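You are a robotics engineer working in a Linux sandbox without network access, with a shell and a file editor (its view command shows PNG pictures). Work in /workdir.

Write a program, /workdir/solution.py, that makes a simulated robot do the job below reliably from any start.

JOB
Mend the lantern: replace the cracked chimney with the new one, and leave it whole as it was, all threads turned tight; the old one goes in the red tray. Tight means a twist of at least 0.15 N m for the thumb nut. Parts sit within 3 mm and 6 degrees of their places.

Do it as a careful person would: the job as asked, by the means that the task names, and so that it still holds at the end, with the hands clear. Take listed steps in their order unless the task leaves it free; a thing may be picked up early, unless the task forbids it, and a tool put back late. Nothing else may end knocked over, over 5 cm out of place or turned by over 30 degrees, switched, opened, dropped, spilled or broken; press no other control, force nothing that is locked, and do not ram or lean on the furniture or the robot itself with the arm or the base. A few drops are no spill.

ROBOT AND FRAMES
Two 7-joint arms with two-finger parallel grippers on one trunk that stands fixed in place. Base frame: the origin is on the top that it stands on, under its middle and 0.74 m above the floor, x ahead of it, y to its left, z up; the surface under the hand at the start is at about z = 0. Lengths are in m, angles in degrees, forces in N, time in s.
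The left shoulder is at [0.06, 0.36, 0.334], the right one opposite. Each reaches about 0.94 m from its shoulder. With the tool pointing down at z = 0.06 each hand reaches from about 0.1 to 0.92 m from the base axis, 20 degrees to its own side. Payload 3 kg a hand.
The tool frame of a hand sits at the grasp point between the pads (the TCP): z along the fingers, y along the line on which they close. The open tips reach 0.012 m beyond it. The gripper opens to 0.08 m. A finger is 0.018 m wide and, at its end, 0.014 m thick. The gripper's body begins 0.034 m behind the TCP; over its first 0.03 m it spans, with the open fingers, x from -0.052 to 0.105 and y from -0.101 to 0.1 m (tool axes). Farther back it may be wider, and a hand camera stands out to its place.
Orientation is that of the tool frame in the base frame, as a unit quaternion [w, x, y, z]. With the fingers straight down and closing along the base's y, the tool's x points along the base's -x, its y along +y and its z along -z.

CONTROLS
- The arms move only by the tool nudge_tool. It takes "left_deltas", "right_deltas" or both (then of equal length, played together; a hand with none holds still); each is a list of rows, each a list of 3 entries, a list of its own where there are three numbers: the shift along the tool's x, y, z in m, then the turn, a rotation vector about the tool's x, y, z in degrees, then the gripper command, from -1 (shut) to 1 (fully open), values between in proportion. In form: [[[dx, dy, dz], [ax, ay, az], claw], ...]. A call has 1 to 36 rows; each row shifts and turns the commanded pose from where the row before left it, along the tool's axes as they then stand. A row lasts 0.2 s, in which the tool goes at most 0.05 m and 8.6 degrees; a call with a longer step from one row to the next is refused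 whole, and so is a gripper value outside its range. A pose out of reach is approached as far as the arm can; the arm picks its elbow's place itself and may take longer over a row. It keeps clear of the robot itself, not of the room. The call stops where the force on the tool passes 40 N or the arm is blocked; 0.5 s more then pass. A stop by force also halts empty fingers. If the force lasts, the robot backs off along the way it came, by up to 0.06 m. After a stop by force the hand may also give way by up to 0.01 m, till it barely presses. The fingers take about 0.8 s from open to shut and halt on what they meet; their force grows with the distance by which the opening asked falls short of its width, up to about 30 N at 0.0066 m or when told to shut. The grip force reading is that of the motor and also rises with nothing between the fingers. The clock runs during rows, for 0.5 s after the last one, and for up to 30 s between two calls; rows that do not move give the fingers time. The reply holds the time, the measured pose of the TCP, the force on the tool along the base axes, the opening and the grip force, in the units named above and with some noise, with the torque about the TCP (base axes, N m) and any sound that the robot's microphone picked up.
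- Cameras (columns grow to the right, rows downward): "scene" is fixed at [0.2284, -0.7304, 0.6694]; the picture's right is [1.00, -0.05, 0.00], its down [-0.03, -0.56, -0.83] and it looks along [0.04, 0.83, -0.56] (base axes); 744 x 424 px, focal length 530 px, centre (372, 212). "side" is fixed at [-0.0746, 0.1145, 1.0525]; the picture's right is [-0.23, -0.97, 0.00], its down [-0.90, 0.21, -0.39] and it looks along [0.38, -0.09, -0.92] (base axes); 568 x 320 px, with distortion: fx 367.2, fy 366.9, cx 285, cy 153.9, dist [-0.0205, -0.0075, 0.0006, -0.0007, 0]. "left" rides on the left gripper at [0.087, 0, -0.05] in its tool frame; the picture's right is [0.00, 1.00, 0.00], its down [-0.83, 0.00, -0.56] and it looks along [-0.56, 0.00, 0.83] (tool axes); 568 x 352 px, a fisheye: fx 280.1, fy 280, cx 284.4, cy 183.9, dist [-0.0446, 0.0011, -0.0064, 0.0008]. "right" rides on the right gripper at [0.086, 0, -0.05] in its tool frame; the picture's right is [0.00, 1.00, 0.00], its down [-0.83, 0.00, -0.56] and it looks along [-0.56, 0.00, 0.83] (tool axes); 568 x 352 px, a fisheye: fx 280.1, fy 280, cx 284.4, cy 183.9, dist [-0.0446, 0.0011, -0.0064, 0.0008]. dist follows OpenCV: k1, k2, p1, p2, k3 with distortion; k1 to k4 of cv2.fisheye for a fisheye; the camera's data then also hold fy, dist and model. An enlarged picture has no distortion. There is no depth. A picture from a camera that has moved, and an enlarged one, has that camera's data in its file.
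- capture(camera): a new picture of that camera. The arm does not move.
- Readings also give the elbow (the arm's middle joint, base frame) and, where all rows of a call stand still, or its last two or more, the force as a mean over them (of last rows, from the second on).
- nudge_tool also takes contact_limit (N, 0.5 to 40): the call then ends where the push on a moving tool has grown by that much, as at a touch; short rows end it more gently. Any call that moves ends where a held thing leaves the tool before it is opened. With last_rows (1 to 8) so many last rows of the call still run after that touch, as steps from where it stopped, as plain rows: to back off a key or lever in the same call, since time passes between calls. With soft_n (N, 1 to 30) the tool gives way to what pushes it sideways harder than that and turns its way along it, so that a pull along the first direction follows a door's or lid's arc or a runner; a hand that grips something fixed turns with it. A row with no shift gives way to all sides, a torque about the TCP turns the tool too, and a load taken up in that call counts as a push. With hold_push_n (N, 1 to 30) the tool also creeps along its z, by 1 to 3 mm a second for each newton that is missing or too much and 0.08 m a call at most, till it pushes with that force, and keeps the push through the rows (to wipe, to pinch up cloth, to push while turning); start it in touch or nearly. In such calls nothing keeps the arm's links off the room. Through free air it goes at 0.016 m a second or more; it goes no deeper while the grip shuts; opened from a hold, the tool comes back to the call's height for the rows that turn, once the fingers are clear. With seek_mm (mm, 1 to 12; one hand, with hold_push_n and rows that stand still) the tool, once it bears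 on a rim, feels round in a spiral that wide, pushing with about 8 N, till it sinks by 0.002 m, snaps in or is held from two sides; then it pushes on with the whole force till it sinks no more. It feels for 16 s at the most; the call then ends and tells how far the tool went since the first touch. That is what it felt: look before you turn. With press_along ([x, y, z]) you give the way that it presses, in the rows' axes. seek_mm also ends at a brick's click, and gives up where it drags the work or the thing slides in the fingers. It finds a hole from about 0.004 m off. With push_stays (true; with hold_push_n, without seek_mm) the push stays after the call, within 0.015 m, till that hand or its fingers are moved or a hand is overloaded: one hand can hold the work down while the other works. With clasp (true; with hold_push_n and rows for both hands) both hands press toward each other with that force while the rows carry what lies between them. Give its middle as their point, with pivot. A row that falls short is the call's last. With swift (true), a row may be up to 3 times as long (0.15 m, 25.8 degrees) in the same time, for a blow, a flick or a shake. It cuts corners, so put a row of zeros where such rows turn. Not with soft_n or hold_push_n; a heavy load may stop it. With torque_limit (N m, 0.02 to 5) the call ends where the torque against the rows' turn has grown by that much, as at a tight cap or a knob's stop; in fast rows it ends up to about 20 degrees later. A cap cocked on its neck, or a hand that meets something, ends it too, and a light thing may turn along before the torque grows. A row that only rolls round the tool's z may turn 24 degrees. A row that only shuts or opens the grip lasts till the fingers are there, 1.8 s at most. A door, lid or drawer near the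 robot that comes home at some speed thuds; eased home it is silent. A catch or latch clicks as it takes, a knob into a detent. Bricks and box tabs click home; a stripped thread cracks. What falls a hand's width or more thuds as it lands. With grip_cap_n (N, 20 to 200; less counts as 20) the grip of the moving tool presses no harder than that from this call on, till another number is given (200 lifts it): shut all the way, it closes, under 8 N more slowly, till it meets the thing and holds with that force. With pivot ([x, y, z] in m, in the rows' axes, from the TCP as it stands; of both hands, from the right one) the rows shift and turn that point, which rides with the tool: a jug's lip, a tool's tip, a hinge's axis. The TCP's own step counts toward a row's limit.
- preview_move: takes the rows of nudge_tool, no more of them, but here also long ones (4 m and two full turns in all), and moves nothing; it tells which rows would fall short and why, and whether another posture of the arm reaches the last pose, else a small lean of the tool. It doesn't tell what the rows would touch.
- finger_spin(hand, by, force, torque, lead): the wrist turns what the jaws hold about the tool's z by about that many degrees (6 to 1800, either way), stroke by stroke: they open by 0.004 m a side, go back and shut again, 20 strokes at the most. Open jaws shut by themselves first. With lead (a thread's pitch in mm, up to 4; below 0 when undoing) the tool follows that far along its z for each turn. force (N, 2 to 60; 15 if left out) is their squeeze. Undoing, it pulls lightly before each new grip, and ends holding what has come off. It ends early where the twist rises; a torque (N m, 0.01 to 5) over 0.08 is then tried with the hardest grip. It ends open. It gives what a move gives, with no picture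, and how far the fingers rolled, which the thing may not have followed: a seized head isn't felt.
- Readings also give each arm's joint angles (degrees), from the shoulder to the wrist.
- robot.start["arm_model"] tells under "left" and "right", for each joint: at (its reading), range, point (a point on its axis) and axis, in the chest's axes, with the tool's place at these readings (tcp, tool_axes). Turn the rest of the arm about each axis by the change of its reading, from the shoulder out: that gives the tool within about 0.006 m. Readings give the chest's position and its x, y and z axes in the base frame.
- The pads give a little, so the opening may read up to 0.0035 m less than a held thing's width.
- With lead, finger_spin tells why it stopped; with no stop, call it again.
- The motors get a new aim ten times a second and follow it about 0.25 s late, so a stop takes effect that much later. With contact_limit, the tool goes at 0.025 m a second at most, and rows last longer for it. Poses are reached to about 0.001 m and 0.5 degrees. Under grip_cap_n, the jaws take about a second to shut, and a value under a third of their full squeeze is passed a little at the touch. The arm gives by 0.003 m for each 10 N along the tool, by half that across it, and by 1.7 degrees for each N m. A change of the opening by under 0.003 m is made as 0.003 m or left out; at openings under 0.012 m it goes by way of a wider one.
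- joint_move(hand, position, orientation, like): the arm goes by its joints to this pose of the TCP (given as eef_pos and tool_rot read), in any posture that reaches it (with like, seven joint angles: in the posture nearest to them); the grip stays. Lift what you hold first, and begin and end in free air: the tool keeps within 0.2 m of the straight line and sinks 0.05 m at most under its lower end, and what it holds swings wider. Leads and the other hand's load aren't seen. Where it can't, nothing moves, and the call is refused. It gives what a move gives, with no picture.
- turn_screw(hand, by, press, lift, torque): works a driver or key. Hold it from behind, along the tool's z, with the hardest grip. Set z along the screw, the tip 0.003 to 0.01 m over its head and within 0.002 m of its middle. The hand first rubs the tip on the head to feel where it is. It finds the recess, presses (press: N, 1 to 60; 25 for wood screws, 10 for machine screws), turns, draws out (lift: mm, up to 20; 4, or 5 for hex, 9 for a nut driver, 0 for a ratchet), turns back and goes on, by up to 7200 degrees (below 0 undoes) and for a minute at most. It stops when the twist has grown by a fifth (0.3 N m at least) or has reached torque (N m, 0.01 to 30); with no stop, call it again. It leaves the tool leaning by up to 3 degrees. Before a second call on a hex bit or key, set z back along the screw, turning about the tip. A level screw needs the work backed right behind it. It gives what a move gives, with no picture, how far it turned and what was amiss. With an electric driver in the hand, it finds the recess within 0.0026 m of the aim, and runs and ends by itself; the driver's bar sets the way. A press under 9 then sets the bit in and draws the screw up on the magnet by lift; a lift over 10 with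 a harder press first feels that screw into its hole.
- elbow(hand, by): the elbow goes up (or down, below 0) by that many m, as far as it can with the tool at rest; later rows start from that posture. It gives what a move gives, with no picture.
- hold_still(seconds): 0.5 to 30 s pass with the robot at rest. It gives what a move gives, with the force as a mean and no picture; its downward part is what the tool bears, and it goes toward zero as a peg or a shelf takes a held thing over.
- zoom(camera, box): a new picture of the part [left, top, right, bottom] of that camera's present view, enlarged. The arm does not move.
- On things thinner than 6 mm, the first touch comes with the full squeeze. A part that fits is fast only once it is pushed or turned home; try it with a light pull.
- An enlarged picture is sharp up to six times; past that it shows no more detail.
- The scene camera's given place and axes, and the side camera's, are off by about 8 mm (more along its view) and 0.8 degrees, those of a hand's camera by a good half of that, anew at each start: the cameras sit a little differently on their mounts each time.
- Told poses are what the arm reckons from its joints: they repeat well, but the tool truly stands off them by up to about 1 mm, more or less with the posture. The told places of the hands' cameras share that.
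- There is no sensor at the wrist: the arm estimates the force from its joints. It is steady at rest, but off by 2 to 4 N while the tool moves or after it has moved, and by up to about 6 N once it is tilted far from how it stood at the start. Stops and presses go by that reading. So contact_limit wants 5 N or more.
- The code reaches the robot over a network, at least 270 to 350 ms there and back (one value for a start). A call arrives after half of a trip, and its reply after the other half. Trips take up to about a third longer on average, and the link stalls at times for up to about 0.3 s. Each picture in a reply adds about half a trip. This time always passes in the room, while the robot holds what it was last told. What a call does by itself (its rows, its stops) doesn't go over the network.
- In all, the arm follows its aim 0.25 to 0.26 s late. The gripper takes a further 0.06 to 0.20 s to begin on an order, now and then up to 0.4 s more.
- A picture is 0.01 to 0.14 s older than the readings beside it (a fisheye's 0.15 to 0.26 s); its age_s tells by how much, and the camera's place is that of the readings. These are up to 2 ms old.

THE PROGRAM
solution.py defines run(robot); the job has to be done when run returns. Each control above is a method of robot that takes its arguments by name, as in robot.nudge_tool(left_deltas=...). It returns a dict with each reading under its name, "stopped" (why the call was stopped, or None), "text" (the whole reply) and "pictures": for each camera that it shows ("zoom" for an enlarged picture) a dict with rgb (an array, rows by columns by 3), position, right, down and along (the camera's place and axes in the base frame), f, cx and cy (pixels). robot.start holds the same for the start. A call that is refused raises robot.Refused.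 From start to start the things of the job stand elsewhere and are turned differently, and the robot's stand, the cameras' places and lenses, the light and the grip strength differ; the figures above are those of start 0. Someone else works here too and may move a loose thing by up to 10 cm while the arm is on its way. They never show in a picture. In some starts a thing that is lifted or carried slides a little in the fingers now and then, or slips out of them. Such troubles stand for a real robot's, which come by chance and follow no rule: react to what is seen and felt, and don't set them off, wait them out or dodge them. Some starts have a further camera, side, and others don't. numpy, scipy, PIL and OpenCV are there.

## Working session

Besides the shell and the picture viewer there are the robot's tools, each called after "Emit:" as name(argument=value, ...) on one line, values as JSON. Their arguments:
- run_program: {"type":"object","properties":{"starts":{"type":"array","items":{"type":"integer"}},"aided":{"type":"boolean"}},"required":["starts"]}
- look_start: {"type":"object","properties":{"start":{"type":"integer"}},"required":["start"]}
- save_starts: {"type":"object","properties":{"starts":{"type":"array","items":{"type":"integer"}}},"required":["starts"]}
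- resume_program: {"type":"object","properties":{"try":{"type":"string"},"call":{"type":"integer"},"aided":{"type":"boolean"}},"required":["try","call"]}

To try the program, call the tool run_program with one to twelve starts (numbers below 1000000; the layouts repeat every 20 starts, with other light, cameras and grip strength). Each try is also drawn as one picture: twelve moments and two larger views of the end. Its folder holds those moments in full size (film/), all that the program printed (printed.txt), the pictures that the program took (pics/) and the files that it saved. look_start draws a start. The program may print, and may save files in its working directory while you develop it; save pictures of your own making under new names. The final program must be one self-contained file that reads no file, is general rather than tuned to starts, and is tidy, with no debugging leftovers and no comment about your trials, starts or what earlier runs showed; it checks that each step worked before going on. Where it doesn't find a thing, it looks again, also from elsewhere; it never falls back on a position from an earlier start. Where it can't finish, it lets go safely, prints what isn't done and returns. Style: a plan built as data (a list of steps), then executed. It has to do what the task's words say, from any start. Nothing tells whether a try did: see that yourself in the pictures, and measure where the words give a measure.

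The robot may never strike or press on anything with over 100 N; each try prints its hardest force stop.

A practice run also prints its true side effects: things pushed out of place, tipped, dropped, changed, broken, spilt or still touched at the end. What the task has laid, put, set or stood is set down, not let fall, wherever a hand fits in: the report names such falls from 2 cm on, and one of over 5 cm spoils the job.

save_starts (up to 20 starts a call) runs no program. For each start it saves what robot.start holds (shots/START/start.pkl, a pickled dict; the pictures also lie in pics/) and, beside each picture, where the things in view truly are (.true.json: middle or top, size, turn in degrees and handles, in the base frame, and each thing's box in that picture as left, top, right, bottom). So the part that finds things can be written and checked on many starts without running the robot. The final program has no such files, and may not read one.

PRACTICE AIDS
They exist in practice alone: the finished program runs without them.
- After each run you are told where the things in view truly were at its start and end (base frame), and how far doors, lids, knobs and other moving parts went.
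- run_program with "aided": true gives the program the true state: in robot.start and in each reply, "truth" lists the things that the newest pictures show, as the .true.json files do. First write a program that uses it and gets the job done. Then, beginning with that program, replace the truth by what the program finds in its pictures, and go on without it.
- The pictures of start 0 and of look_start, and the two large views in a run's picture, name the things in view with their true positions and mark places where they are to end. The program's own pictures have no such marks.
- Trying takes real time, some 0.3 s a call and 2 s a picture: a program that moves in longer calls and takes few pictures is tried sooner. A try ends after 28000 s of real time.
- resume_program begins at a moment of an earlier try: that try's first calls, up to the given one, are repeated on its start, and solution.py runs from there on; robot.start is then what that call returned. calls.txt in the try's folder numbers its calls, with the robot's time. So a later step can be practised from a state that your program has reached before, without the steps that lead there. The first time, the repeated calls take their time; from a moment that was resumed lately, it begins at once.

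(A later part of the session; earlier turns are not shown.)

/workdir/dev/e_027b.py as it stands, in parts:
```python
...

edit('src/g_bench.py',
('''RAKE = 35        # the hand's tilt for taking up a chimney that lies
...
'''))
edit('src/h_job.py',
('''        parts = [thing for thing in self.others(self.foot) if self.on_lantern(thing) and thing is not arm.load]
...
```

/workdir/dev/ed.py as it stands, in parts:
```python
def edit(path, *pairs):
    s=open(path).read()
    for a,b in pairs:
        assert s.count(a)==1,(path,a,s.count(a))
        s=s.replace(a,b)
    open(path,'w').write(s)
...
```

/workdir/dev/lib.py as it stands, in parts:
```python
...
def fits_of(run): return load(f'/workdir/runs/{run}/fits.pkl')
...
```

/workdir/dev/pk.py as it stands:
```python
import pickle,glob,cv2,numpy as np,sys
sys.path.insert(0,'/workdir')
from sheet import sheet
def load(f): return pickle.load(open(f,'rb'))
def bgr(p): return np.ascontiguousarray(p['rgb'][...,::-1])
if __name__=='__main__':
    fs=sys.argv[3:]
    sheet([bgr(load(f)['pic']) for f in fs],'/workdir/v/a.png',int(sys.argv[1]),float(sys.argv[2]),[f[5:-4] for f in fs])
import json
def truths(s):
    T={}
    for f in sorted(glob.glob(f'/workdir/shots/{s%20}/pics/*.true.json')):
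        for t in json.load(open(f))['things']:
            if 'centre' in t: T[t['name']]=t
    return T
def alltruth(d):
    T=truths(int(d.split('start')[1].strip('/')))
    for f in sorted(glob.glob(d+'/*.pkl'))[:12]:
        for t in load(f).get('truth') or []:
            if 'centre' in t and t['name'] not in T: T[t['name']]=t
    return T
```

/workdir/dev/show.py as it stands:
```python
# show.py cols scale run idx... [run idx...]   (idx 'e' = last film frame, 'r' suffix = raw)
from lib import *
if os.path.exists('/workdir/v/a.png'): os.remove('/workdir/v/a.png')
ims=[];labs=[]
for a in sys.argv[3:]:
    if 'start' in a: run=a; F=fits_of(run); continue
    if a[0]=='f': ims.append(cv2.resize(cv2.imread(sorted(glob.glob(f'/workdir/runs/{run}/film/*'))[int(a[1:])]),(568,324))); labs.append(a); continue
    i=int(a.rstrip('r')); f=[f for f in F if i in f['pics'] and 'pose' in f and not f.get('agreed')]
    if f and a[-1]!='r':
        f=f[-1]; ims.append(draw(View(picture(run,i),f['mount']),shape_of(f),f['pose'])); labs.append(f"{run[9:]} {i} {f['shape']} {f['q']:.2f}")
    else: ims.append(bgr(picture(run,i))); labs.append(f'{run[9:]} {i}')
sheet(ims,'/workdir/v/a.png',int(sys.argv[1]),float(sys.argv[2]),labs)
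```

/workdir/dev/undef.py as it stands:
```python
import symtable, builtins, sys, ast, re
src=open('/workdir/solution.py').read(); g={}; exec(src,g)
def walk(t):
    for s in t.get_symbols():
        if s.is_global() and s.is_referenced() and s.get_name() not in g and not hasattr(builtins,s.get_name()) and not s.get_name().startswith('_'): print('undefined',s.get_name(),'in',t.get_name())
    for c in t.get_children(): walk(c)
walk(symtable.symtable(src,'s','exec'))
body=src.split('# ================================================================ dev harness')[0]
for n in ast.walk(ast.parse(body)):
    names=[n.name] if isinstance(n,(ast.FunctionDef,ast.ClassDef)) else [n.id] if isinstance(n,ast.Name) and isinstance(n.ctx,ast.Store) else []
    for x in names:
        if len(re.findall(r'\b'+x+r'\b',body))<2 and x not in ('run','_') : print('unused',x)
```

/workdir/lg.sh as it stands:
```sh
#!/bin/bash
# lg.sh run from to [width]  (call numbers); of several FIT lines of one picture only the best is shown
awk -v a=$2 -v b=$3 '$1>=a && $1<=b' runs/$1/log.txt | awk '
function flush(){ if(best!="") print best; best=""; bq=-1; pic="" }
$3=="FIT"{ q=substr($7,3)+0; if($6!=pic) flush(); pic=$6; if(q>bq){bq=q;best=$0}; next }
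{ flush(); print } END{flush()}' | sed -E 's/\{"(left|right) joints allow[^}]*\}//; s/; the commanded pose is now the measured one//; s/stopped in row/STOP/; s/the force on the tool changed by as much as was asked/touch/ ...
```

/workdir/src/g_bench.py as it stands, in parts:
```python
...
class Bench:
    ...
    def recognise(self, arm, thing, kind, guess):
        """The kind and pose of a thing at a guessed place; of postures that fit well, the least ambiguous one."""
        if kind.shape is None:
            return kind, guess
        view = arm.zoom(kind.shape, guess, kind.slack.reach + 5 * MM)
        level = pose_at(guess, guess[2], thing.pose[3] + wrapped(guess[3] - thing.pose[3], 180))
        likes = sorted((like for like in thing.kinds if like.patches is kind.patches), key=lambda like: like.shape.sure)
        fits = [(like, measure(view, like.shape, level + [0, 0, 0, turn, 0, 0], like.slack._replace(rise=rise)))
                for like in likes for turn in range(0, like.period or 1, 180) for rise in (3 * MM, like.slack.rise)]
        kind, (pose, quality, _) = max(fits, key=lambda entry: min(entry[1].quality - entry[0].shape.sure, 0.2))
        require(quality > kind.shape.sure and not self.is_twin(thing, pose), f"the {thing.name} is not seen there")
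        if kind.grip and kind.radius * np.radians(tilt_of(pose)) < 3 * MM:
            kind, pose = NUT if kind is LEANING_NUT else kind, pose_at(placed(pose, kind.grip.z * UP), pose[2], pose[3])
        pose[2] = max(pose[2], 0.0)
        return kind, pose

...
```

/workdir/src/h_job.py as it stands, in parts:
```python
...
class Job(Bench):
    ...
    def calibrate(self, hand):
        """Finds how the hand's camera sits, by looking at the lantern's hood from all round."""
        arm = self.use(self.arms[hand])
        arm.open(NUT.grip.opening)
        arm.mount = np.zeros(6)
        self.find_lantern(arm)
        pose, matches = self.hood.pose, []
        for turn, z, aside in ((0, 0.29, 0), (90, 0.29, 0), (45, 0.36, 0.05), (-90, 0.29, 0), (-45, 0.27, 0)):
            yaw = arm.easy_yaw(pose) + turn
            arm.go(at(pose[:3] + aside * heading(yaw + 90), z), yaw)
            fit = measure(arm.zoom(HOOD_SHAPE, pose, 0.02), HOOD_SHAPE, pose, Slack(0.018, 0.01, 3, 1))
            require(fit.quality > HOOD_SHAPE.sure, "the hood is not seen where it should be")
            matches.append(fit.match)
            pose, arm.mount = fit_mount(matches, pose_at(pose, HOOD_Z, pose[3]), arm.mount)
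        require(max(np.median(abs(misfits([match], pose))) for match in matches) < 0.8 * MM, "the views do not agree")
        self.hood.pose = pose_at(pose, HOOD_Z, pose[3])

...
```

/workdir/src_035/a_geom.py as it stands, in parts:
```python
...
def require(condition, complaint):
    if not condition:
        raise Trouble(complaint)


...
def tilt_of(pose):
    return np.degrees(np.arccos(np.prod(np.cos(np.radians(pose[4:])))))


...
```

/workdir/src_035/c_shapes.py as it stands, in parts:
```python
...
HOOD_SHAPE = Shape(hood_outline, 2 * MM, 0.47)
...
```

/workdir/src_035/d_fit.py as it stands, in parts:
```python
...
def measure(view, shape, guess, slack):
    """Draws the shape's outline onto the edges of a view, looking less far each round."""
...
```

```bash
cd /workdir && cat > dev/qs3.py <<'EOF'
from lib import *
from collections import defaultdict
D=defaultdict(list)
for d in sorted(glob.glob('/workdir/runs/0[23]*_start*')):
    run=os.path.basename(d)
    if run[:3] not in ('025','026','028','035'): continue
    best={}
    for f in fits_of(run):
        if 'pose' in f and not f.get('agreed') and f['truth'] is not None and (f['pics'][0] not in best or f['q']>best[f['pics'][0]]['q']): best[f['pics'][0]]=f
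    for f in best.values():
        e=np.linalg.norm((f['pose']-f['truth'])[:3]*[1,1,0.5]); t=f['truth'][4]
        if 5<t<175: continue
        D[(f['shape'],f['by'].split('<')[0])].append((f['q'],e,run[:3]+'/'+run[9:],f['pics'][0]))
for k,v in sorted(D.items()):
    ok=sorted(x for x in v if x[1]<0.005); bad=sorted((x for x in v if x[1]>0.012),reverse=True)
    if ok: print(k,len(ok),'ok low',' '.join(f'{x[0]:.2f}({x[2]})' for x in ok[:3]),'p5 %.2f'%ok[len(ok)//20][0],'| bad high',' '.join(f'{x[0]:.2f}' for x in bad[:8]),len(bad))
EOF
cd dev && python3 qs3.py
```

```text
('bottom_rim', 'sight_load') 80 ok low 0.41(035/72) 0.43(028/53) 0.44(035/72) p5 0.47 | bad high  0
('foot', 'recognise') 152 ok low 0.29(035/65) 0.30(035/66) 0.33(035/64) p5 0.40 | bad high  0
('foot', 'sight_again') 76 ok low 0.35(025/51) 0.38(028/58) 0.39(026/58) p5 0.41 | bad high  0
('hood', 'calibrate') 410 ok low 0.45(035/64) 0.47(035/64) 0.50(025/40) p5 0.61 | bad high 0.87 0.83 0.80 0.77 4
('hood', 'recognise') 476 ok low 0.53(035/64) 0.55(026/61) 0.56(028/61) p5 0.64 | bad high 0.78 0.69 2
('hood', 'sight_again') 151 ok low 0.38(026/57) 0.44(026/54) 0.50(026/54) p5 0.56 | bad high  0
('hood', 'sight_load') 28 ok low 0.40(025/46) 0.44(025/51) 0.46(025/51) p5 0.44 | bad high  0
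('hung', 'sight_again') 48 ok low 0.46(035/73) 0.48(028/61) 0.53(028/55) p5 0.53 | bad high  0
('hung', 'sight_load') 50 ok low 0.58(035/71) 0.61(028/57) 0.67(026/59) p5 0.67 | bad high  0
('nut', 'meet_nut') 133 ok low 0.82(035/69) 0.82(035/72) 0.82(028/56) p5 0.83 | bad high  0
('nut', 'recognise') 409 ok low 0.44(028/58) 0.56(026/53) 0.61(025/49) p5 0.71 | bad high 0.69 0.69 0.62 0.62 0.58 0.57 0.55 0.54 284
('nut', 'sight_again') 5191 ok low 0.16(026/60) 0.19(026/60) 0.22(026/60) p5 0.88 | bad high 0.12 0.10 0.07 0.05 4
('nut', 'sight_load') 321 ok low 0.37(026/62) 0.70(026/58) 0.73(026/62) p5 0.79 | bad high  0
('stud', 'lift_nut') 94 ok low 0.60(035/72) 0.77(028/60) 0.78(028/63) p5 0.78 | bad high  0
('stud', 'start_nut') 138 ok low 0.67(028/60) 0.75(025/48) 0.75(025/43) p5 0.79 | bad high  0
('studs', 'put_on_hood') 78 ok low 0.75(028/56) 0.76(035/67) 0.76(035/66) p5 0.76 | bad high  0
('top_rim', 'recognise') 141 ok low 0.70(035/66) 0.71(035/64) 0.75(028/60) p5 0.77 | bad high  0
('top_rim', 'sight_again') 170 ok low 0.36(028/52) 0.38(025/44) 0.39(035/65) p5 0.49 | bad high  0
('upturned', 'recognise') 6 ok low 0.83(028/58) 0.89(028/58) 0.90(028/62) p5 0.83 | bad high 0.43 0.42 0.35 0.33 0.33 0.32 0.32 0.32 39
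('upturned', 'sight_again') 3 ok low 0.94(028/58) 0.96(028/58) 0.96(026/58) p5 0.94 | bad high  0
```

```bash
cd /workdir && python3 - <<'EOF'
import sys; sys.path.insert(0,'dev')
from ed import *
edit('src/h_job.py',("require(fit.quality > HOOD_SHAPE.sure,","require(fit.quality > 0.75 * HOOD_SHAPE.sure,"))
EOF
python3 dev/mkresume.py 035_start69 6 8 && ./build.sh dev/_state.py
```

```text
call 209 78413
undefined colour in top
undefined z in top
undefined n in top
undefined v in top
1738 solution.py
```

Emit:
resume_program(try="035_start69", call=209, aided=true)

```text
start 69: the program ran to its end; ended at 755 s after 193 calls; force stops 0; side effects: none; picture: runs/036_start69/film.png
truly, at the start (base frame, m): lantern foot middle [0.274, 0.017, 0.077], turned -82.0 degrees; new chimney middle [0.343, -0.227, 0.067], turned -74.0 degrees; lantern hood middle [0.274, 0.017, 0.179], turned -82.0 degrees; thumb nut middle [0.265, 0.073, 0.153], turned -82.0 degrees; thumb nut middle [0.282, -0.038, 0.153], turned -82.0 degrees; cracked chimney middle [0.274, 0.017, 0.08], turned -82.0 degrees; red tray top [0.349, 0.271, 0.005], turned -95.0 degrees; lantern leaflet middle [0.582, 0.096, 0.133], turned -95.0 degrees; red tray middle [0.349, 0.271, 0.015], turned -95.0 degrees; blender plug middle [0.733, 0.72, 0.28], turned -90.0 degrees
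truly, at the end (base frame, m): lantern foot middle [0.273, 0.018, 0.077], turned -82.0 degrees; new chimney middle [0.343, -0.227, 0.067], turned -74.0 degrees; lantern hood middle [0.173, -0.131, 0.023], turned 35.0 degrees; thumb nut middle [0.581, -0.221, 0.007], turned 105.0 degrees; thumb nut middle [0.5, 0.4, 0.007], turned -166.0 degrees; cracked chimney middle [0.273, 0.019, 0.08], turned -81.0 degrees; red tray top [0.349, 0.271, 0.005], turned -95.0 degrees; spares tray middle [0.305, -0.206, 0.006], turned -74.0 degrees
truly, parts that move: blender speed dial turns from 0 (shut) to 120 (open) degrees: 0 at the start, 0 to 0 on the way, 0 at the end
lay the second thumb nut aside: the left arm was stopped: stopped in row 5 (left hand): the held thing left the tool; the commanded pose is now the measured one
take off the hood and lay it aside: the right arm was stopped: stopped in row 7 (right hand): the held thing left the tool; the commanded pose is now the measured one
take off the hood and lay it aside: the hood is not to be found
The lantern is mended.
```

```bash
cd /workdir && n=$(grep "held thing left" runs/036_start69/log.txt | tail -1 | awk '{print $1}'); ./lg.sh 036_start69 $((n-8)) $((n+200)) 190 | grep -v "not seen there\|SCAN\|SPOT" | awk '!/FIT/ || /q=0\.[4-9]/' | cut -c1-170 | grep -v " [lr] 1 d" | head -70; python3 dev/show.py 2 1.5 036_start69 f-1 f-2
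```

```text
 249 510.7 r 10 cl9 [272.2,18.7,202.6] y98.1 j7=-53.3 F [0.1,-1.0,1.7] gap 0.0243 0.2 
 250 510.7 FIT hung pic 11 q=0.55 [273.7,18.9,141.8,98.2] err [-0.3,-0.1,-0.2] -1 tilt 0.0
 253 515.3 r 5 [273.8,19.2,232.6] y98.1 j7=-55.5 F [0.7,-1.2,0.1] gap 0.004 42.4 
 255 517.2 r 4 [273.4,19.3,298.7] y98.1 j7=-57.8 F [2.4,-1.2,0.5] gap 0.004 42.1 
 256 519.2 SOUND ['heard: thud']
 256 519.2 r 25 [326.9,-86.4,299.5] y83.4 j7=-59.4 F [0.2,0.8,0.8] gap 0.0 28.9 STOP 7 (right hand): the held thing left the tool 
 256 519.2 TROUBLE the right arm was stopped: STOP 7 (right hand): the held thing left the tool
 259 522.6 r 2 [326.6,-85.4,370.1] y91.1 j7=-65.4 F [-0.4,0.1,0.9] gap 0.012 0.0 
 265 522.6 FIT hood pic 17 q=0.40 [359.3,-159.4,0.0,105.9,-0.3,-0.3] err [186.3,-28.4,21.0] 71 tilt 108.0
 270 522.6 FIT tumbled pic 22 q=0.68 [443.3,-44.7,140.8,354.9,2.4,1.1] err [270.3,86.3,161.8] -40 tilt 108.0
 271 537.8 r 12 [443.3,-44.3,301.8] y-5.0 j7=24.7 F [0.9,0.4,2.1] gap 0.012 0.0 
 273 544.8 r 24 [326.7,-84.9,370.4] y-178.9 j7=-148.1 F [0.1,0.2,1.0] gap 0.012 0.0 
 277 544.8 FIT tumbled pic 27 q=0.60 [220.1,-233.5,0.9,14.9,3.5,2.0] err [47.1,-102.5,21.9] -20 tilt 108.0
 278 544.8 FIT tumbled pic 28 q=0.41 [305.9,-117.2,0.3,286.1,0.0,-5.7] err [132.9,13.8,21.3] 71 tilt 108.0
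 279 544.8 FIT hood pic 29 q=0.44 [326.7,-137.4,130.4,15.7,-6.4,0.4] err [153.7,-6.4,151.4] -19 tilt 108.0
 285 561.4 r 23 [327.0,-85.4,369.6] y0.8 j7=8.6 F [-0.2,-1.4,1.1] gap 0.012 0.0 
 289 561.4 FIT hood pic 38 q=0.42 [254.5,-176.1,140.2,104.3,-10.8,2.1] err [81.5,-45.1,161.2] 69 tilt 108.0
 295 561.4 FIT tumbled pic 44 q=0.65 [414.1,-15.9,144.3,354.9,1.1,0.6] err [241.1,115.1,165.3] -40 tilt 108.0
 296 573.5 r 4 [414.2,-16.4,302.1] y-5.0 j7=16.3 F [0.1,0.0,0.4] gap 0.012 0.1 
 297 573.5 FIT tumbled pic 45 q=0.51 [432.7,4.4,142.7,-6.1,0.8,-1.5] err [259.7,135.4,163.7] -41 tilt 108.0
 298 576.9 l 3 [400.4,400.3,450.3] y-90.0 j7=-97.5 F [2.3,-0.9,0.6] gap 0.032 0.1 
 299 580.2 r 12 [400.9,-400.6,448.9] y90.2 j7=-105.1 F [1.9,-1.4,2.2] gap 0.012 0.0 
 304 590.0 r 3 [361.5,-499.6,449.0] y70.2 j7=-98.9 F [0.8,-0.2,1.5] gap 0.012 0.0 
 305 594.6 l 15 [151.2,-110.4,372.0] y-124.2 j7=-67.2 F [1.2,0.4,1.2] gap 0.032 0.0 
 308 599.4 l 9 [155.8,-108.0,304.2] y-55.2 j7=-8.1 F [2.7,-1.4,1.2] gap 0.032 0.0 
 309 599.4 FIT tumbled pic 52 q=0.51 [154.4,-105.3,-5.0,304.7,-7.6,-0.0] err [-18.6,25.7,16.0] 90 tilt 108.0
 310 604.9 l 17 [359.9,499.2,449.5] y-69.8 j7=-84.7 F [2.4,-0.9,-1.0] gap 0.032 0.0 
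 311 607.5 r 9 [380.0,-164.3,369.5] y76.4 j7=-69.1 F [0.6,-0.4,1.5] gap 0.012 0.0 
 314 607.5 FIT tumbled pic 55 q=0.40 [383.7,-208.4,-0.3,15.1,-1.7,-5.6] err [210.7,-77.4,20.7] -20 tilt 108.0
 323 619.8 r 6 [185.2,-72.3,370.3] y111.6 j7=-80.0 F [0.3,-0.9,1.6] gap 0.012 0.1 
 333 619.8 FIT tumbled pic 73 q=0.60 [407.3,-40.0,141.7,354.8,2.5,0.6] err [234.3,91.0,162.7] -40 tilt 108.0
 335 635.2 r 7 [394.6,-214.1,369.7] y68.7 j7=-68.0 F [1.8,0.7,1.1] gap 0.012 0.0 
 337 635.2 FIT tumbled pic 76 q=0.70 [272.7,-125.7,7.1,286.7,-0.3,-1.7] err [99.7,5.3,28.1] 72 tilt 108.0
 338 642.5 r 18 [272.6,-125.0,302.2] y-73.3 j7=70.6 F [1.4,0.8,2.5] gap 0.012 0.1 
 340 648.2 r 18 [360.5,-500.2,450.1] y70.3 j7=-90.7 F [1.0,-0.3,2.9] gap 0.012 0.0 
 341 653.5 l 19 [268.8,-223.2,373.1] y-115.3 j7=-36.8 F [1.0,-0.2,0.0] gap 0.032 0.0 
 352 653.5 TROUBLE the hood is not to be found
 353 670.4 l 19 [359.8,499.2,450.4] y-69.9 j7=-85.1 F [2.4,0.8,0.9] gap 0.032 0.1 
 354 673.5 r 11 [326.8,-85.5,370.1] y90.8 j7=-63.9 F [0.0,-0.2,1.4] gap 0.012 0.0 
 360 673.5 FIT hood pic 94 q=0.40 [360.7,-164.1,-0.0,105.8,0.1,0.1] err [187.7,-33.1,21.0] 71 tilt 108.0
 366 687.4 r 12 [327.0,-85.2,370.7] y-179.0 j7=-144.4 F [-0.2,-0.3,1.6] gap 0.012 0.0 
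 368 687.4 FIT tumbled pic 101 q=0.41 [376.9,-156.1,0.0,195.8,-1.3,-2.0] err [203.9,-25.1,21.0] -19 tilt 108.0
 370 687.4 FIT tumbled pic 103 q=0.76 [218.8,-228.7,-0.4,16.3,5.4,-1.1] err [45.8,-97.7,20.6] -19 tilt 108.0
 371 696.1 r 14 [360.6,-499.2,449.8] y69.8 j7=-93.1 F [1.3,-0.8,1.0] gap 0.012 0.1 
 372 700.7 l 19 [227.1,-193.7,311.7] y12.1 j7=53.4 F [2.1,0.0,-0.3] gap 0.032 0.1 {'left hand out of reach,approached as far as the arm can': "row 19 (row 19: the arm wou
 374 706.2 l 18 [359.2,499.9,447.1] y-70.2 j7=-85.6 F [3.9,-1.6,-1.2] gap 0.032 0.0 
 375 710.0 r 11 [327.1,-85.2,370.4] y1.1 j7=6.6 F [0.8,1.6,1.1] gap 0.012 0.1 
 379 710.0 FIT hood pic 108 q=0.43 [254.3,-175.1,140.4,104.5,-9.2,1.8] err [81.3,-44.1,161.4] 70 tilt 108.0
 385 710.0 FIT tumbled pic 114 q=0.63 [414.2,-16.1,144.6,354.9,1.1,0.5] err [241.2,114.9,165.6] -40 tilt 108.0
 386 722.0 r 4 [414.8,-16.0,302.3] y-5.0 j7=13.9 F [0.1,-0.5,1.9] gap 0.012 0.1 
 387 722.0 FIT tumbled pic 115 q=0.58 [436.9,3.0,136.0,-6.5,-6.2,-3.5] err [263.9,134.0,157.0] -42 tilt 108.0
 388 724.8 l 5 [279.3,320.2,478.4] y-34.9 j7=-39.5 F [3.1,1.6,-1.4] gap 0.032 0.1 
 389 727.6 r 10 [280.1,-320.7,479.4] y34.8 j7=-45.0 F [0.5,-0.5,0.7] gap 0.012 0.0 
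 394 736.8 r 5 [360.9,-500.6,449.5] y70.2 j7=-90.0 F [1.1,-0.8,0.8] gap 0.012 0.1 
 395 739.9 l 12 [151.8,-117.7,370.7] y-124.2 j7=-65.7 F [2.5,2.4,-0.4] gap 0.032 0.1 
 398 744.6 l 9 [154.1,-107.9,301.9] y-55.1 j7=-7.4 F [2.1,-0.9,-1.0] gap 0.032 0.1 
 399 744.6 FIT tumbled pic 122 q=0.99 [155.8,-107.1,1.0,304.7,-8.3,-0.0] err [-17.2,23.9,22.0] 90 tilt 108.0
 400 750.2 l 17 [358.6,500.7,447.5] y-69.8 j7=-84.2 F [2.1,-0.9,-1.2] gap 0.032 0.1 
 401 754.5 l 17 [155.7,-106.4,301.5] y-55.2 j7=-7.0 F [2.8,0.5,-1.2] gap 0.032 0.1 
 402 754.5 FIT tumbled pic 123 q=0.99 [155.4,-108.2,0.9,304.7,-8.4,-0.2] err [-17.6,22.8,21.9] 90 tilt 108.0
```

View /workdir/v/a.png

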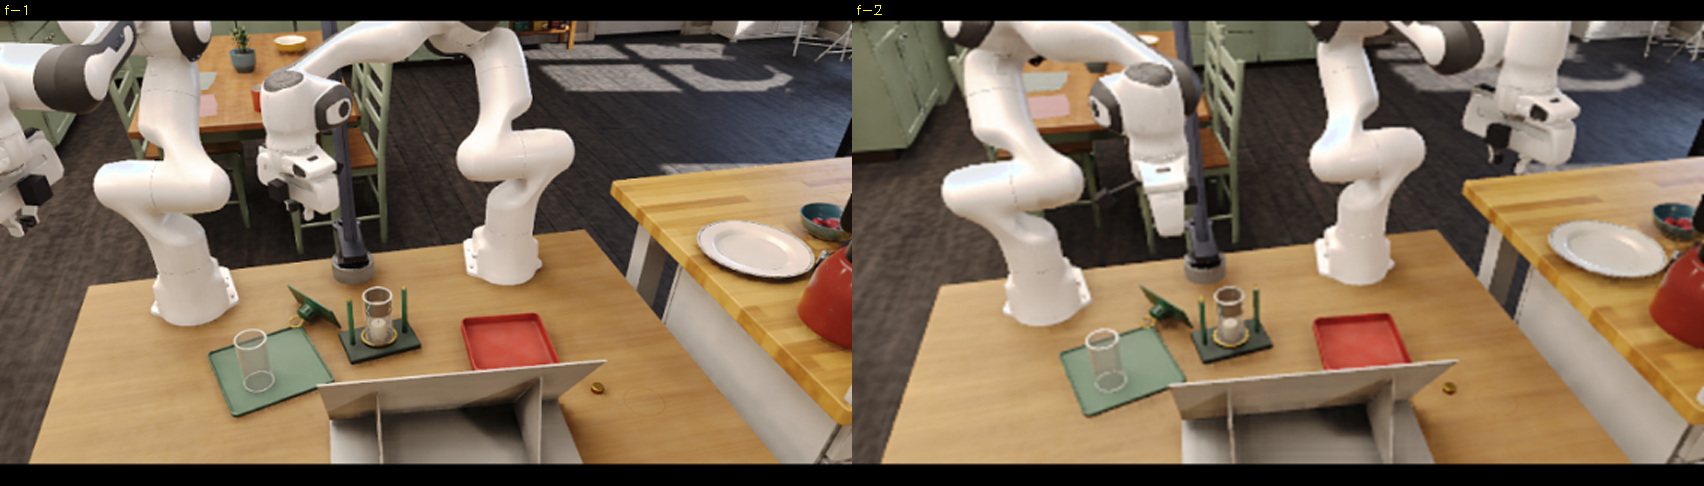

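```bash
cd /workdir && sed -n '1,/^def scan/p' src/d_fit.py; ./lg.sh 036_start69 303 309 190 | grep "FIT\|SCAN"; ./lg.sh 036_start69 259 270 220 | grep "SCAN"
```

```text
# ---------------------------------------------------------------- fitting outlines

Match = namedtuple("Match", "view points pixels normals weights scale")
Fit = namedtuple("Fit", "pose quality match")


def outline_in(view, shape, pose):
    """The shape's outline as this camera sees it: points on the part, their pixels and normals."""
    points, tangents = shape.outline((view.eye - pose[:3]) @ axes_of(pose))
    pixels = view.project(placed(pose, points))
    along = view.project(placed(pose, points + 0.1 * MM * tangents)) - pixels
    along /= np.linalg.norm(along, axis=1, keepdims=True) + 1e-12
    return points, pixels, along[:, ::-1] * [1, -1]


def search(view, shape, pose, slack):
    """The pose on a grid around the given one whose outline best follows the edges."""
    def steps(span, step):
        count = int(span / step + 0.4)
        return np.arange(-count, count + 1) * step

    def agreement(turned):
        points, _, normals = outline_in(view, shape, turned)
        nx, ny = normals[::2].T
        seen = sample(grain, view.project(placed(turned, points[::2]) + shifts[:, None]))
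        return (seen[..., 0] * (nx * nx - ny * ny) + seen[..., 1] * 2 * nx * ny).mean(1)

    grain = view.grain(max(1.0, 0.5 * shape.cell * view.scale(pose[:3])))
    outline = outline_in(view, shape, pose)[0]
    ray = view.eye - placed(pose, outline.mean(0))
    sideways, leans = steps(slack.reach, shape.cell), steps(slack.lean, 12)
    shifts = np.array(list(itertools.product(sideways, sideways, steps(slack.rise, 3 * shape.cell))))
    shifts = shifts @ np.array([[1, 0, 0], [0, 1, 0], ray / ray[2]])
    yaws = steps(slack.turn, np.degrees(shape.cell / np.abs(outline[:, :2]).max()))
    turns = [pose + [0, 0, 0, *angles] for angles in itertools.product(yaws, leans, leans)]
    scores = np.array([agreement(turned) for turned in turns])
    best_turn, best_shift = np.unravel_index(scores.argmax(), scores.shape)
    return turns[best_turn] + np.r_[shifts[best_shift], 0, 0, 0]


def match_edges(view, shape, pose, reach):
    """Pairs each point of the outline with the clearest edge within reach of it."""
    points, pixels, normals = outline_in(view, shape, pose)
    scale = view.scale(placed(pose, points.mean(0)))
    step = max(reach * scale / 5, 0.6)
    offsets = np.arange(-7, 8) * step
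    tones = sample(view.smooth(max(0.8, step)), pixels[:, None] + offsets[:, None] * normals[:, None])
    edge = np.linalg.norm(tones[:, 2:] - tones[:, :-2], axis=-1)
    before, here, after = edge[:, :-2], edge[:, 1:-1], edge[:, 2:]
    merit = here * ((here >= before) & (here > after)) * np.exp(-0.5 * (np.arange(-5, 6) / 3.0) ** 2)
    pick = np.arange(len(points)), merit.argmax(1)
    fine = 0.5 * (before[pick] - after[pick]) / np.minimum(before[pick] - 2 * here[pick] + after[pick], -1e-6)
    found = pixels + ((pick[1] - 5 + np.clip(fine, -1, 1)) * step)[:, None] * normals
    weights = ramp(here[pick], 0.02, 0.12) * (merit[pick] > 0) * view.shows(pixels, 7 * step)
    return Match(view, points, found, normals, weights, scale)


def misfits(matches, pose):
    """How far (m) each matched edge lies from the outline."""
    return np.concatenate([((m.view.project(placed(pose, m.points)) - m.pixels) * m.normals).sum(1) / m.scale
                           for m in matches])


def least_squares(residuals, weights, guess, prior, spread, tolerances):
    """Robust Gauss-Newton; each unknown is held to its prior by its spread, or fixed if that is 0."""
    free = np.flatnonzero(spread)
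    x = np.array(guess, float)
    for tolerance in tolerances:
        r = residuals(x)
        slopes = np.column_stack([(residuals(x + 1e-3 * spread * (np.arange(len(x)) == i)) - r) / 1e-3 for i in free])
        w = weights / (1 + (r / tolerance) ** 2) ** 2 / max(2 * tolerance, 0.4 * MM) ** 2
        normal = slopes.T @ (slopes * w[:, None]) + np.eye(len(free))
        x[free] -= spread[free] * np.linalg.solve(normal, slopes.T @ (w * r) + (x - prior)[free] / spread[free])
    return x


def quality_of(match, pose):
    """The share of the outline that lies on an edge, for the direction in which it is least."""
    on_edge = match.weights * (np.abs(misfits([match], pose)) < max(0.35 * MM, 0.8 / match.scale))
    counted = match.normals * np.where(match.view.shows(match.pixels), 1.0, 0.5)[:, None]
    ratio = np.linalg.solve(counted.T @ counted, match.normals.T @ (match.normals * on_edge[:, None]))
    return np.linalg.eigvals(ratio).real.min()


def measure(view, shape, guess, slack):
    """Draws the shape's outline onto the edges of a view, looking less far each round."""
    pose = prior = search(view, shape, guess, slack)
    lean = min(slack.lean, 6)
    for reach in np.geomspace((1.5 + 0.3 * lean) * shape.cell, 0.7 * MM, 4 + int(lean / 2)):
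        match = match_edges(view, shape, pose, reach)
        pose = least_squares(lambda p: misfits([match], p), match.weights, pose, prior, slack.spread(),
                             [0.8 * reach, 0.5 * reach, 0.5 * reach])
    return Fit(pose, quality_of(match, pose), match)


def agreed(fits, slack):
    """The pose that best suits the fits to several views."""
    matches = [fit.match for fit in fits]
    weights = np.concatenate([fit.match.weights * (abs(misfits([fit.match], fit.pose)) < 0.5 * MM) for fit in fits])
    return least_squares(lambda p: misfits(matches, p), weights, fits[0].pose, fits[0].pose, 4 * slack.spread(), [2 * MM] * 2)


def fit_mount(matches, pose, mount):
    """The camera's true place on the hand, from several views of a part that stood level at a known height."""
    def residuals(x):
        for m in matches:
            m.view.set_mount(x[6:])
        return misfits(matches, x[:6])

    spread = np.array([0.05, 0.05, 0.7 * MM, 10, 0.15, 0.15, 6 * MM, 6 * MM, 6 * MM, 0.7, 0.7, 0.7])
    weights = np.concatenate([m.weights for m in matches])
    x = least_squares(residuals, weights, np.r_[pose, mount], np.r_[pose, np.zeros(6)], spread,
                      np.array([20, 5, 2, 1, 0.5, 0.4, 0.4, 0.4]) * MM)
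    residuals(x)
    return x[:6], x[6:]


# ---------------------------------------------------------------- searching by colour

def flattened(view, image, xs, ys, z):
    """The image as it falls on the level plane at height z; 0 where the picture ends."""
    points = np.stack(np.broadcast_arrays(xs[:, None], ys[None], z), -1)
    pixels = view.project(points)
    return sample(image, pixels) * view.shows(pixels)


def stencil(patch, yaw, cell):
    """Weights that give 1 on the patch's colour with none of it around, and 0 on an even area."""
    span = np.arange(-int(0.145 / cell), int(0.145 / cell) + 1) * cell
    c, s, _ = heading(yaw)
    distance = patch.distance(c * span[:, None] + s * span, c * span - s * span[:, None])
    inside = ramp(distance, cell / 2, -cell / 2)
    around = (distance > patch.around[0]) * (distance < patch.around[1])
    return (inside / inside.sum() - around / around.sum()).astype(np.float32)


def scan(views, kind, z, middle, reach, count=6):
 303 580.2 SCAN LYING_HOOD [46,47,48,49] [150.0,-110.0,0.0,130.0]:0.84 [380.0,-165.0,0.0,20.0]:0.80 [185.0,-72.5,0.0,140.0]:0.65
 303 580.2 SCAN LYING_HOOD [46,47,48,49] [457.5,110.0,142.0,20.0]:0.36 [327.5,42.5,142.0,10.0]:0.36 [182.5,65.0,142.0,110.0]:0.33
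 303 580.2 SCAN HOOD [46,47,48,49] [360.0,-165.0,0.0,110.0]:0.56 [377.5,-215.0,0.0,110.0]:0.53 [260.0,-255.0,0.0,110.0]:0.48
 303 580.2 SCAN HOOD [46,47,48,49] [167.5,32.5,142.0,40.0]:0.29 [330.0,-0.0,142.0,90.0]:0.28 [465.0,75.0,142.0,120.0]:0.26
 306 594.6 SCAN LYING_HOOD [50] [152.5,-107.5,0.0,130.0]:0.82 [355.0,-160.0,0.0,30.0]:0.70 [242.5,-215.0,0.0,10.0]:0.64
 306 594.6 SCAN LYING_HOOD [50] [257.5,-140.0,142.0,150.0]:0.71 [210.0,-122.5,142.0,30.0]:0.63 [280.0,-95.0,142.0,120.0]:0.46
 306 594.6 SCAN HOOD [50] [357.5,-165.0,0.0,110.0]:0.52 [290.0,-280.0,0.0,10.0]:0.49 [250.0,-250.0,0.0,110.0]:0.47
 306 594.6 SCAN HOOD [50] [245.0,-162.5,142.0,100.0]:0.62 [267.5,-117.5,142.0,20.0]:0.55 [215.0,-122.5,142.0,120.0]:0.37
 307 594.6 FIT tumbled pic 51 q=1.00 [154.4,-107.1,0.5,304.8,-7.9,-0.4] err [-18.6,23.9,21.5] 90 tilt 108.0
 309 599.4 FIT tumbled pic 52 q=0.51 [154.4,-105.3,-5.0,304.7,-7.6,-0.0] err [-18.6,25.7,16.0] 90 tilt 108.0
 260 522.6 SCAN LYING_HOOD [12] [522.1,-20.1,0.0,150.0]:0.85 [292.1,-150.1,0.0,110.0]:0.79 [362.1,-160.1,0.0,30.0]:0.66
 260 522.6 SCAN LYING_HOOD [12] [297.1,-162.6,142.0,90.0]:0.82 [347.1,-170.1,142.0,80.0]:0.62 [327.1,-122.6,142.0,30.0]:0.56
 260 522.6 SCAN HOOD [12] [537.1,-7.6,0.0,90.0]:0.75 [357.1,-155.1,0.0,110.0]:0.60 [262.1,-155.1,0.0,20.0]:0.55
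 260 522.6 SCAN HOOD [12] [309.6,-160.1,142.0,0.0]:0.79 [259.6,-162.6,142.0,0.0]:0.43 [359.6,-157.6,142.0,0.0]:0.40
```

```bash
cd /workdir && python3 - <<'EOF'
import sys; sys.path.insert(0,'dev')
from ed import *
edit('src/g_bench.py',("""        kind, (pose, quality, _) = max(fits,""","""        if tilt_of(guess):
            fits.append((kind, measure(view, kind.shape, guess, kind.slack)))
        kind, (pose, quality, _) = max(fits,"""))
EOF
python3 dev/mkresume.py 035_start69 6 && ./build.sh dev/_state.py
```

```text
call 209 78413
undefined colour in top
undefined z in top
undefined n in top
undefined v in top
1740 solution.py
```

Emit:
resume_program(try="035_start69", call=209, aided=true)

```text
start 69: the program ran to its end; ended at 1423 s after 500 calls; force stops 0; side effects: none; picture: runs/037_start69/film.png
truly, at the start (base frame, m): lantern foot middle [0.274, 0.017, 0.077], turned -82.0 degrees; new chimney middle [0.343, -0.227, 0.067], turned -74.0 degrees; lantern hood middle [0.274, 0.017, 0.179], turned -82.0 degrees; thumb nut middle [0.265, 0.073, 0.153], turned -82.0 degrees; thumb nut middle [0.282, -0.038, 0.153], turned -82.0 degrees; cracked chimney middle [0.274, 0.017, 0.08], turned -82.0 degrees; red tray top [0.349, 0.271, 0.005], turned -95.0 degrees; lantern leaflet middle [0.582, 0.096, 0.133], turned -95.0 degrees; red tray middle [0.349, 0.271, 0.015], turned -95.0 degrees; blender plug middle [0.733, 0.72, 0.28], turned -90.0 degrees
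truly, at the end (base frame, m): lantern foot middle [0.271, 0.018, 0.077], turned -82.0 degrees; new chimney middle [0.271, 0.019, 0.08], turned -11.0 degrees; lantern hood middle [0.271, 0.019, 0.179], turned -82.0 degrees; thumb nut middle [0.263, 0.074, 0.153], turned 143.0 degrees; thumb nut middle [0.279, -0.037, 0.153], turned 172.0 degrees; cracked chimney middle [0.35, 0.27, 0.067], turned -26.0 degrees; red tray top [0.349, 0.271, 0.005], turned -95.0 degrees; blender jug middle [0.59, 0.775, 0.438], turned -90.0 degrees; blender speed dial middle [0.497, 0.8, 0.27], turned to 0.0 degrees (shut 0.0, open 120.0); breakfast plate middle [0.345, 0.78, 0.196], turned 0.0 degrees; blender middle [0.59, 0.8, 0.26], turned -90.0 degrees
truly, parts that move: blender speed dial turns from 0 (shut) to 120 (open) degrees: 0 at the start, 0 to 0 on the way, 0 at the end
lay the second thumb nut aside: the left arm was stopped: stopped in row 5 (left hand): the held thing left the tool; the commanded pose is now the measured one
start the first thumb nut on its stud: the fingers did not close on the first thumb nut
start the first thumb nut on its stud: the first thumb nut has left the fingers
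start the first thumb nut on its stud: the right arm was stopped: stopped in row 6 (right hand): the held thing left the tool; the commanded pose is now the measured one
The second thumb nut bears 0.44 N m.
The first thumb nut bears 0.38 N m.
The lantern is mended.
```

```bash
cd /workdir && cat src/a_geom.py && cat build.sh && cat src/*.py | awk 'length>128{c++; print length": "$0} END{print c}' | cut -c1-190; python3 -m pyflakes --version 2>/dev/null
```

```text
import itertools
from collections import namedtuple
from contextlib import suppress
from typing import NamedTuple

import cv2
import numpy as np
from scipy import ndimage
from scipy.spatial.transform import Rotation

MM = 0.001
UP = np.array([0.0, 0.0, 1.0])


class Trouble(Exception):
    """A step did not come out as it should."""


def require(condition, complaint):
    if not condition:
        raise Trouble(complaint)


# ---------------------------------------------------------------- geometry
# A pose is [x, y, z, yaw, pitch, roll] (m, degrees) of the middle of a part's underside.

def pose_at(xy, z, yaw=0.0):
    return np.array([xy[0], xy[1], z, yaw, 0.0, 0.0])


def axes_of(pose):
    return Rotation.from_euler("ZYX", pose[3:], degrees=True).as_matrix()


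def placed(pose, points):
    return np.asarray(points) @ axes_of(pose).T + pose[:3]


def tilt_of(pose):
    return np.degrees(np.arccos(np.prod(np.cos(np.radians(pose[4:])))))


def facing(pose, yaw):
    """The pose of a part that looks the same from both ends, taken from the end that is nearer to a yaw."""
    return pose if abs(wrapped(yaw - pose[3])) < 90 else pose * [1, 1, 1, 1, -1, -1] + [0, 0, 0, 180, 0, 0]


def tool_axes(yaw, tilt=0.0, bank=0.0):
    """A hand's axes.

    Its yaw is the way that its camera faces. Its tilt, about the line on which the fingers close, is 0 when they
    point straight down and grows as they swing toward the camera's side. Its bank is a further turn about them.
    """
    angles = np.stack(np.broadcast_arrays(yaw, 180 + tilt, bank), -1)
    return Rotation.from_euler("ZYZ", angles.reshape(-1, 3), degrees=True).as_matrix().reshape(*angles.shape, 3)


def at(xy, z):
    return np.array([xy[0], xy[1], z], float)


def heading(angle):
    return np.stack([np.cos(np.radians(angle)), np.sin(np.radians(angle)), np.zeros_like(angle)], -1)


def bearing(vector):
    return np.degrees(np.arctan2(vector[..., 1], vector[..., 0]))


def wrapped(angle, period=360.0):
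    return (angle + period / 2) % period - period / 2


def apart(a, b):
    return np.hypot(a[..., 0] - b[..., 0], a[..., 1] - b[..., 1])


def ramp(value, low, high):
    return np.clip((value - low) / (high - low), 0.0, 1.0)
#!/bin/bash
# build.sh [final]
cd /workdir
if [ "$1" = final ]; then cat src/*.py > solution.py; else cat src/*.py dev/harness.py $@ > solution.py; fi
python3 dev/undef.py; python3 -c "exec(open('solution.py').read())" && wc -l solution.py
129: LYING_HOOD = Kind(Shape(laid_over(plate_outline, HOOD_LYING), 2 * MM, 0.62), [box_patch("green", 0.033, 0.014, PLATE[0], 0.026)],
136: LYING_CHIMNEY = Kind(Shape(laid_over(tube_outline, GLASS_LYING), 1.5 * MM, 0.4), [box_patch("milky", 0.03, GLASS_H / 2 + 0.003, 0.029)],
135:         _, spot, yaw = next((entry for entry in spots if arm.reaches(entry[1] + thing.kinds[0].grip.z * UP, entry[2], tilt)), spots[0])
131:         require(abs(arm.tip()[2] - entry[2]) < 2 * MM and apart(arm.tip(), entry) < 0.01, f"the {nut.name} does not meet its stud")
4
```

```bash
cd /workdir && ls && wc -l src/*.py && awk 'length>128{print FILENAME": "FNR": "$0}' src/*.py && cat build.sh
```

```text
build.sh
dev
lg.sh
pics
runs
sh.py
sheet.py
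shots
solution.py
src
src_020
src_022
src_025
src_026
src_029
src_035
start0
tab.py
v
   79 src/a_geom.py
   88 src/b_view.py
  210 src/c_shapes.py
  161 src/d_fit.py
   85 src/e_table.py
  287 src/f_arm.py
  373 src/g_bench.py
  293 src/h_job.py
   51 src/i_plan.py
 1627 total
src/c_shapes.py: 192: LYING_HOOD = Kind(Shape(laid_over(plate_outline, HOOD_LYING), 2 * MM, 0.62), [box_patch("green", 0.033, 0.014, PLATE[0], 0.026)],
src/c_shapes.py: 207: LYING_CHIMNEY = Kind(Shape(laid_over(tube_outline, GLASS_LYING), 1.5 * MM, 0.4), [box_patch("milky", 0.03, GLASS_H / 2 + 0.003, 0.029)],
src/g_bench.py: 338:         _, spot, yaw = next((entry for entry in spots if arm.reaches(entry[1] + thing.kinds[0].grip.z * UP, entry[2], tilt)), spots[0])
src/h_job.py: 179:         require(abs(arm.tip()[2] - entry[2]) < 2 * MM and apart(arm.tip(), entry) < 0.01, f"the {nut.name} does not meet its stud")
#!/bin/bash
# build.sh [final]
cd /workdir
if [ "$1" = final ]; then cat src/*.py > solution.py; else cat src/*.py dev/harness.py $@ > solution.py; fi
python3 dev/undef.py; python3 -c "exec(open('solution.py').read())" && wc -l solution.py
```

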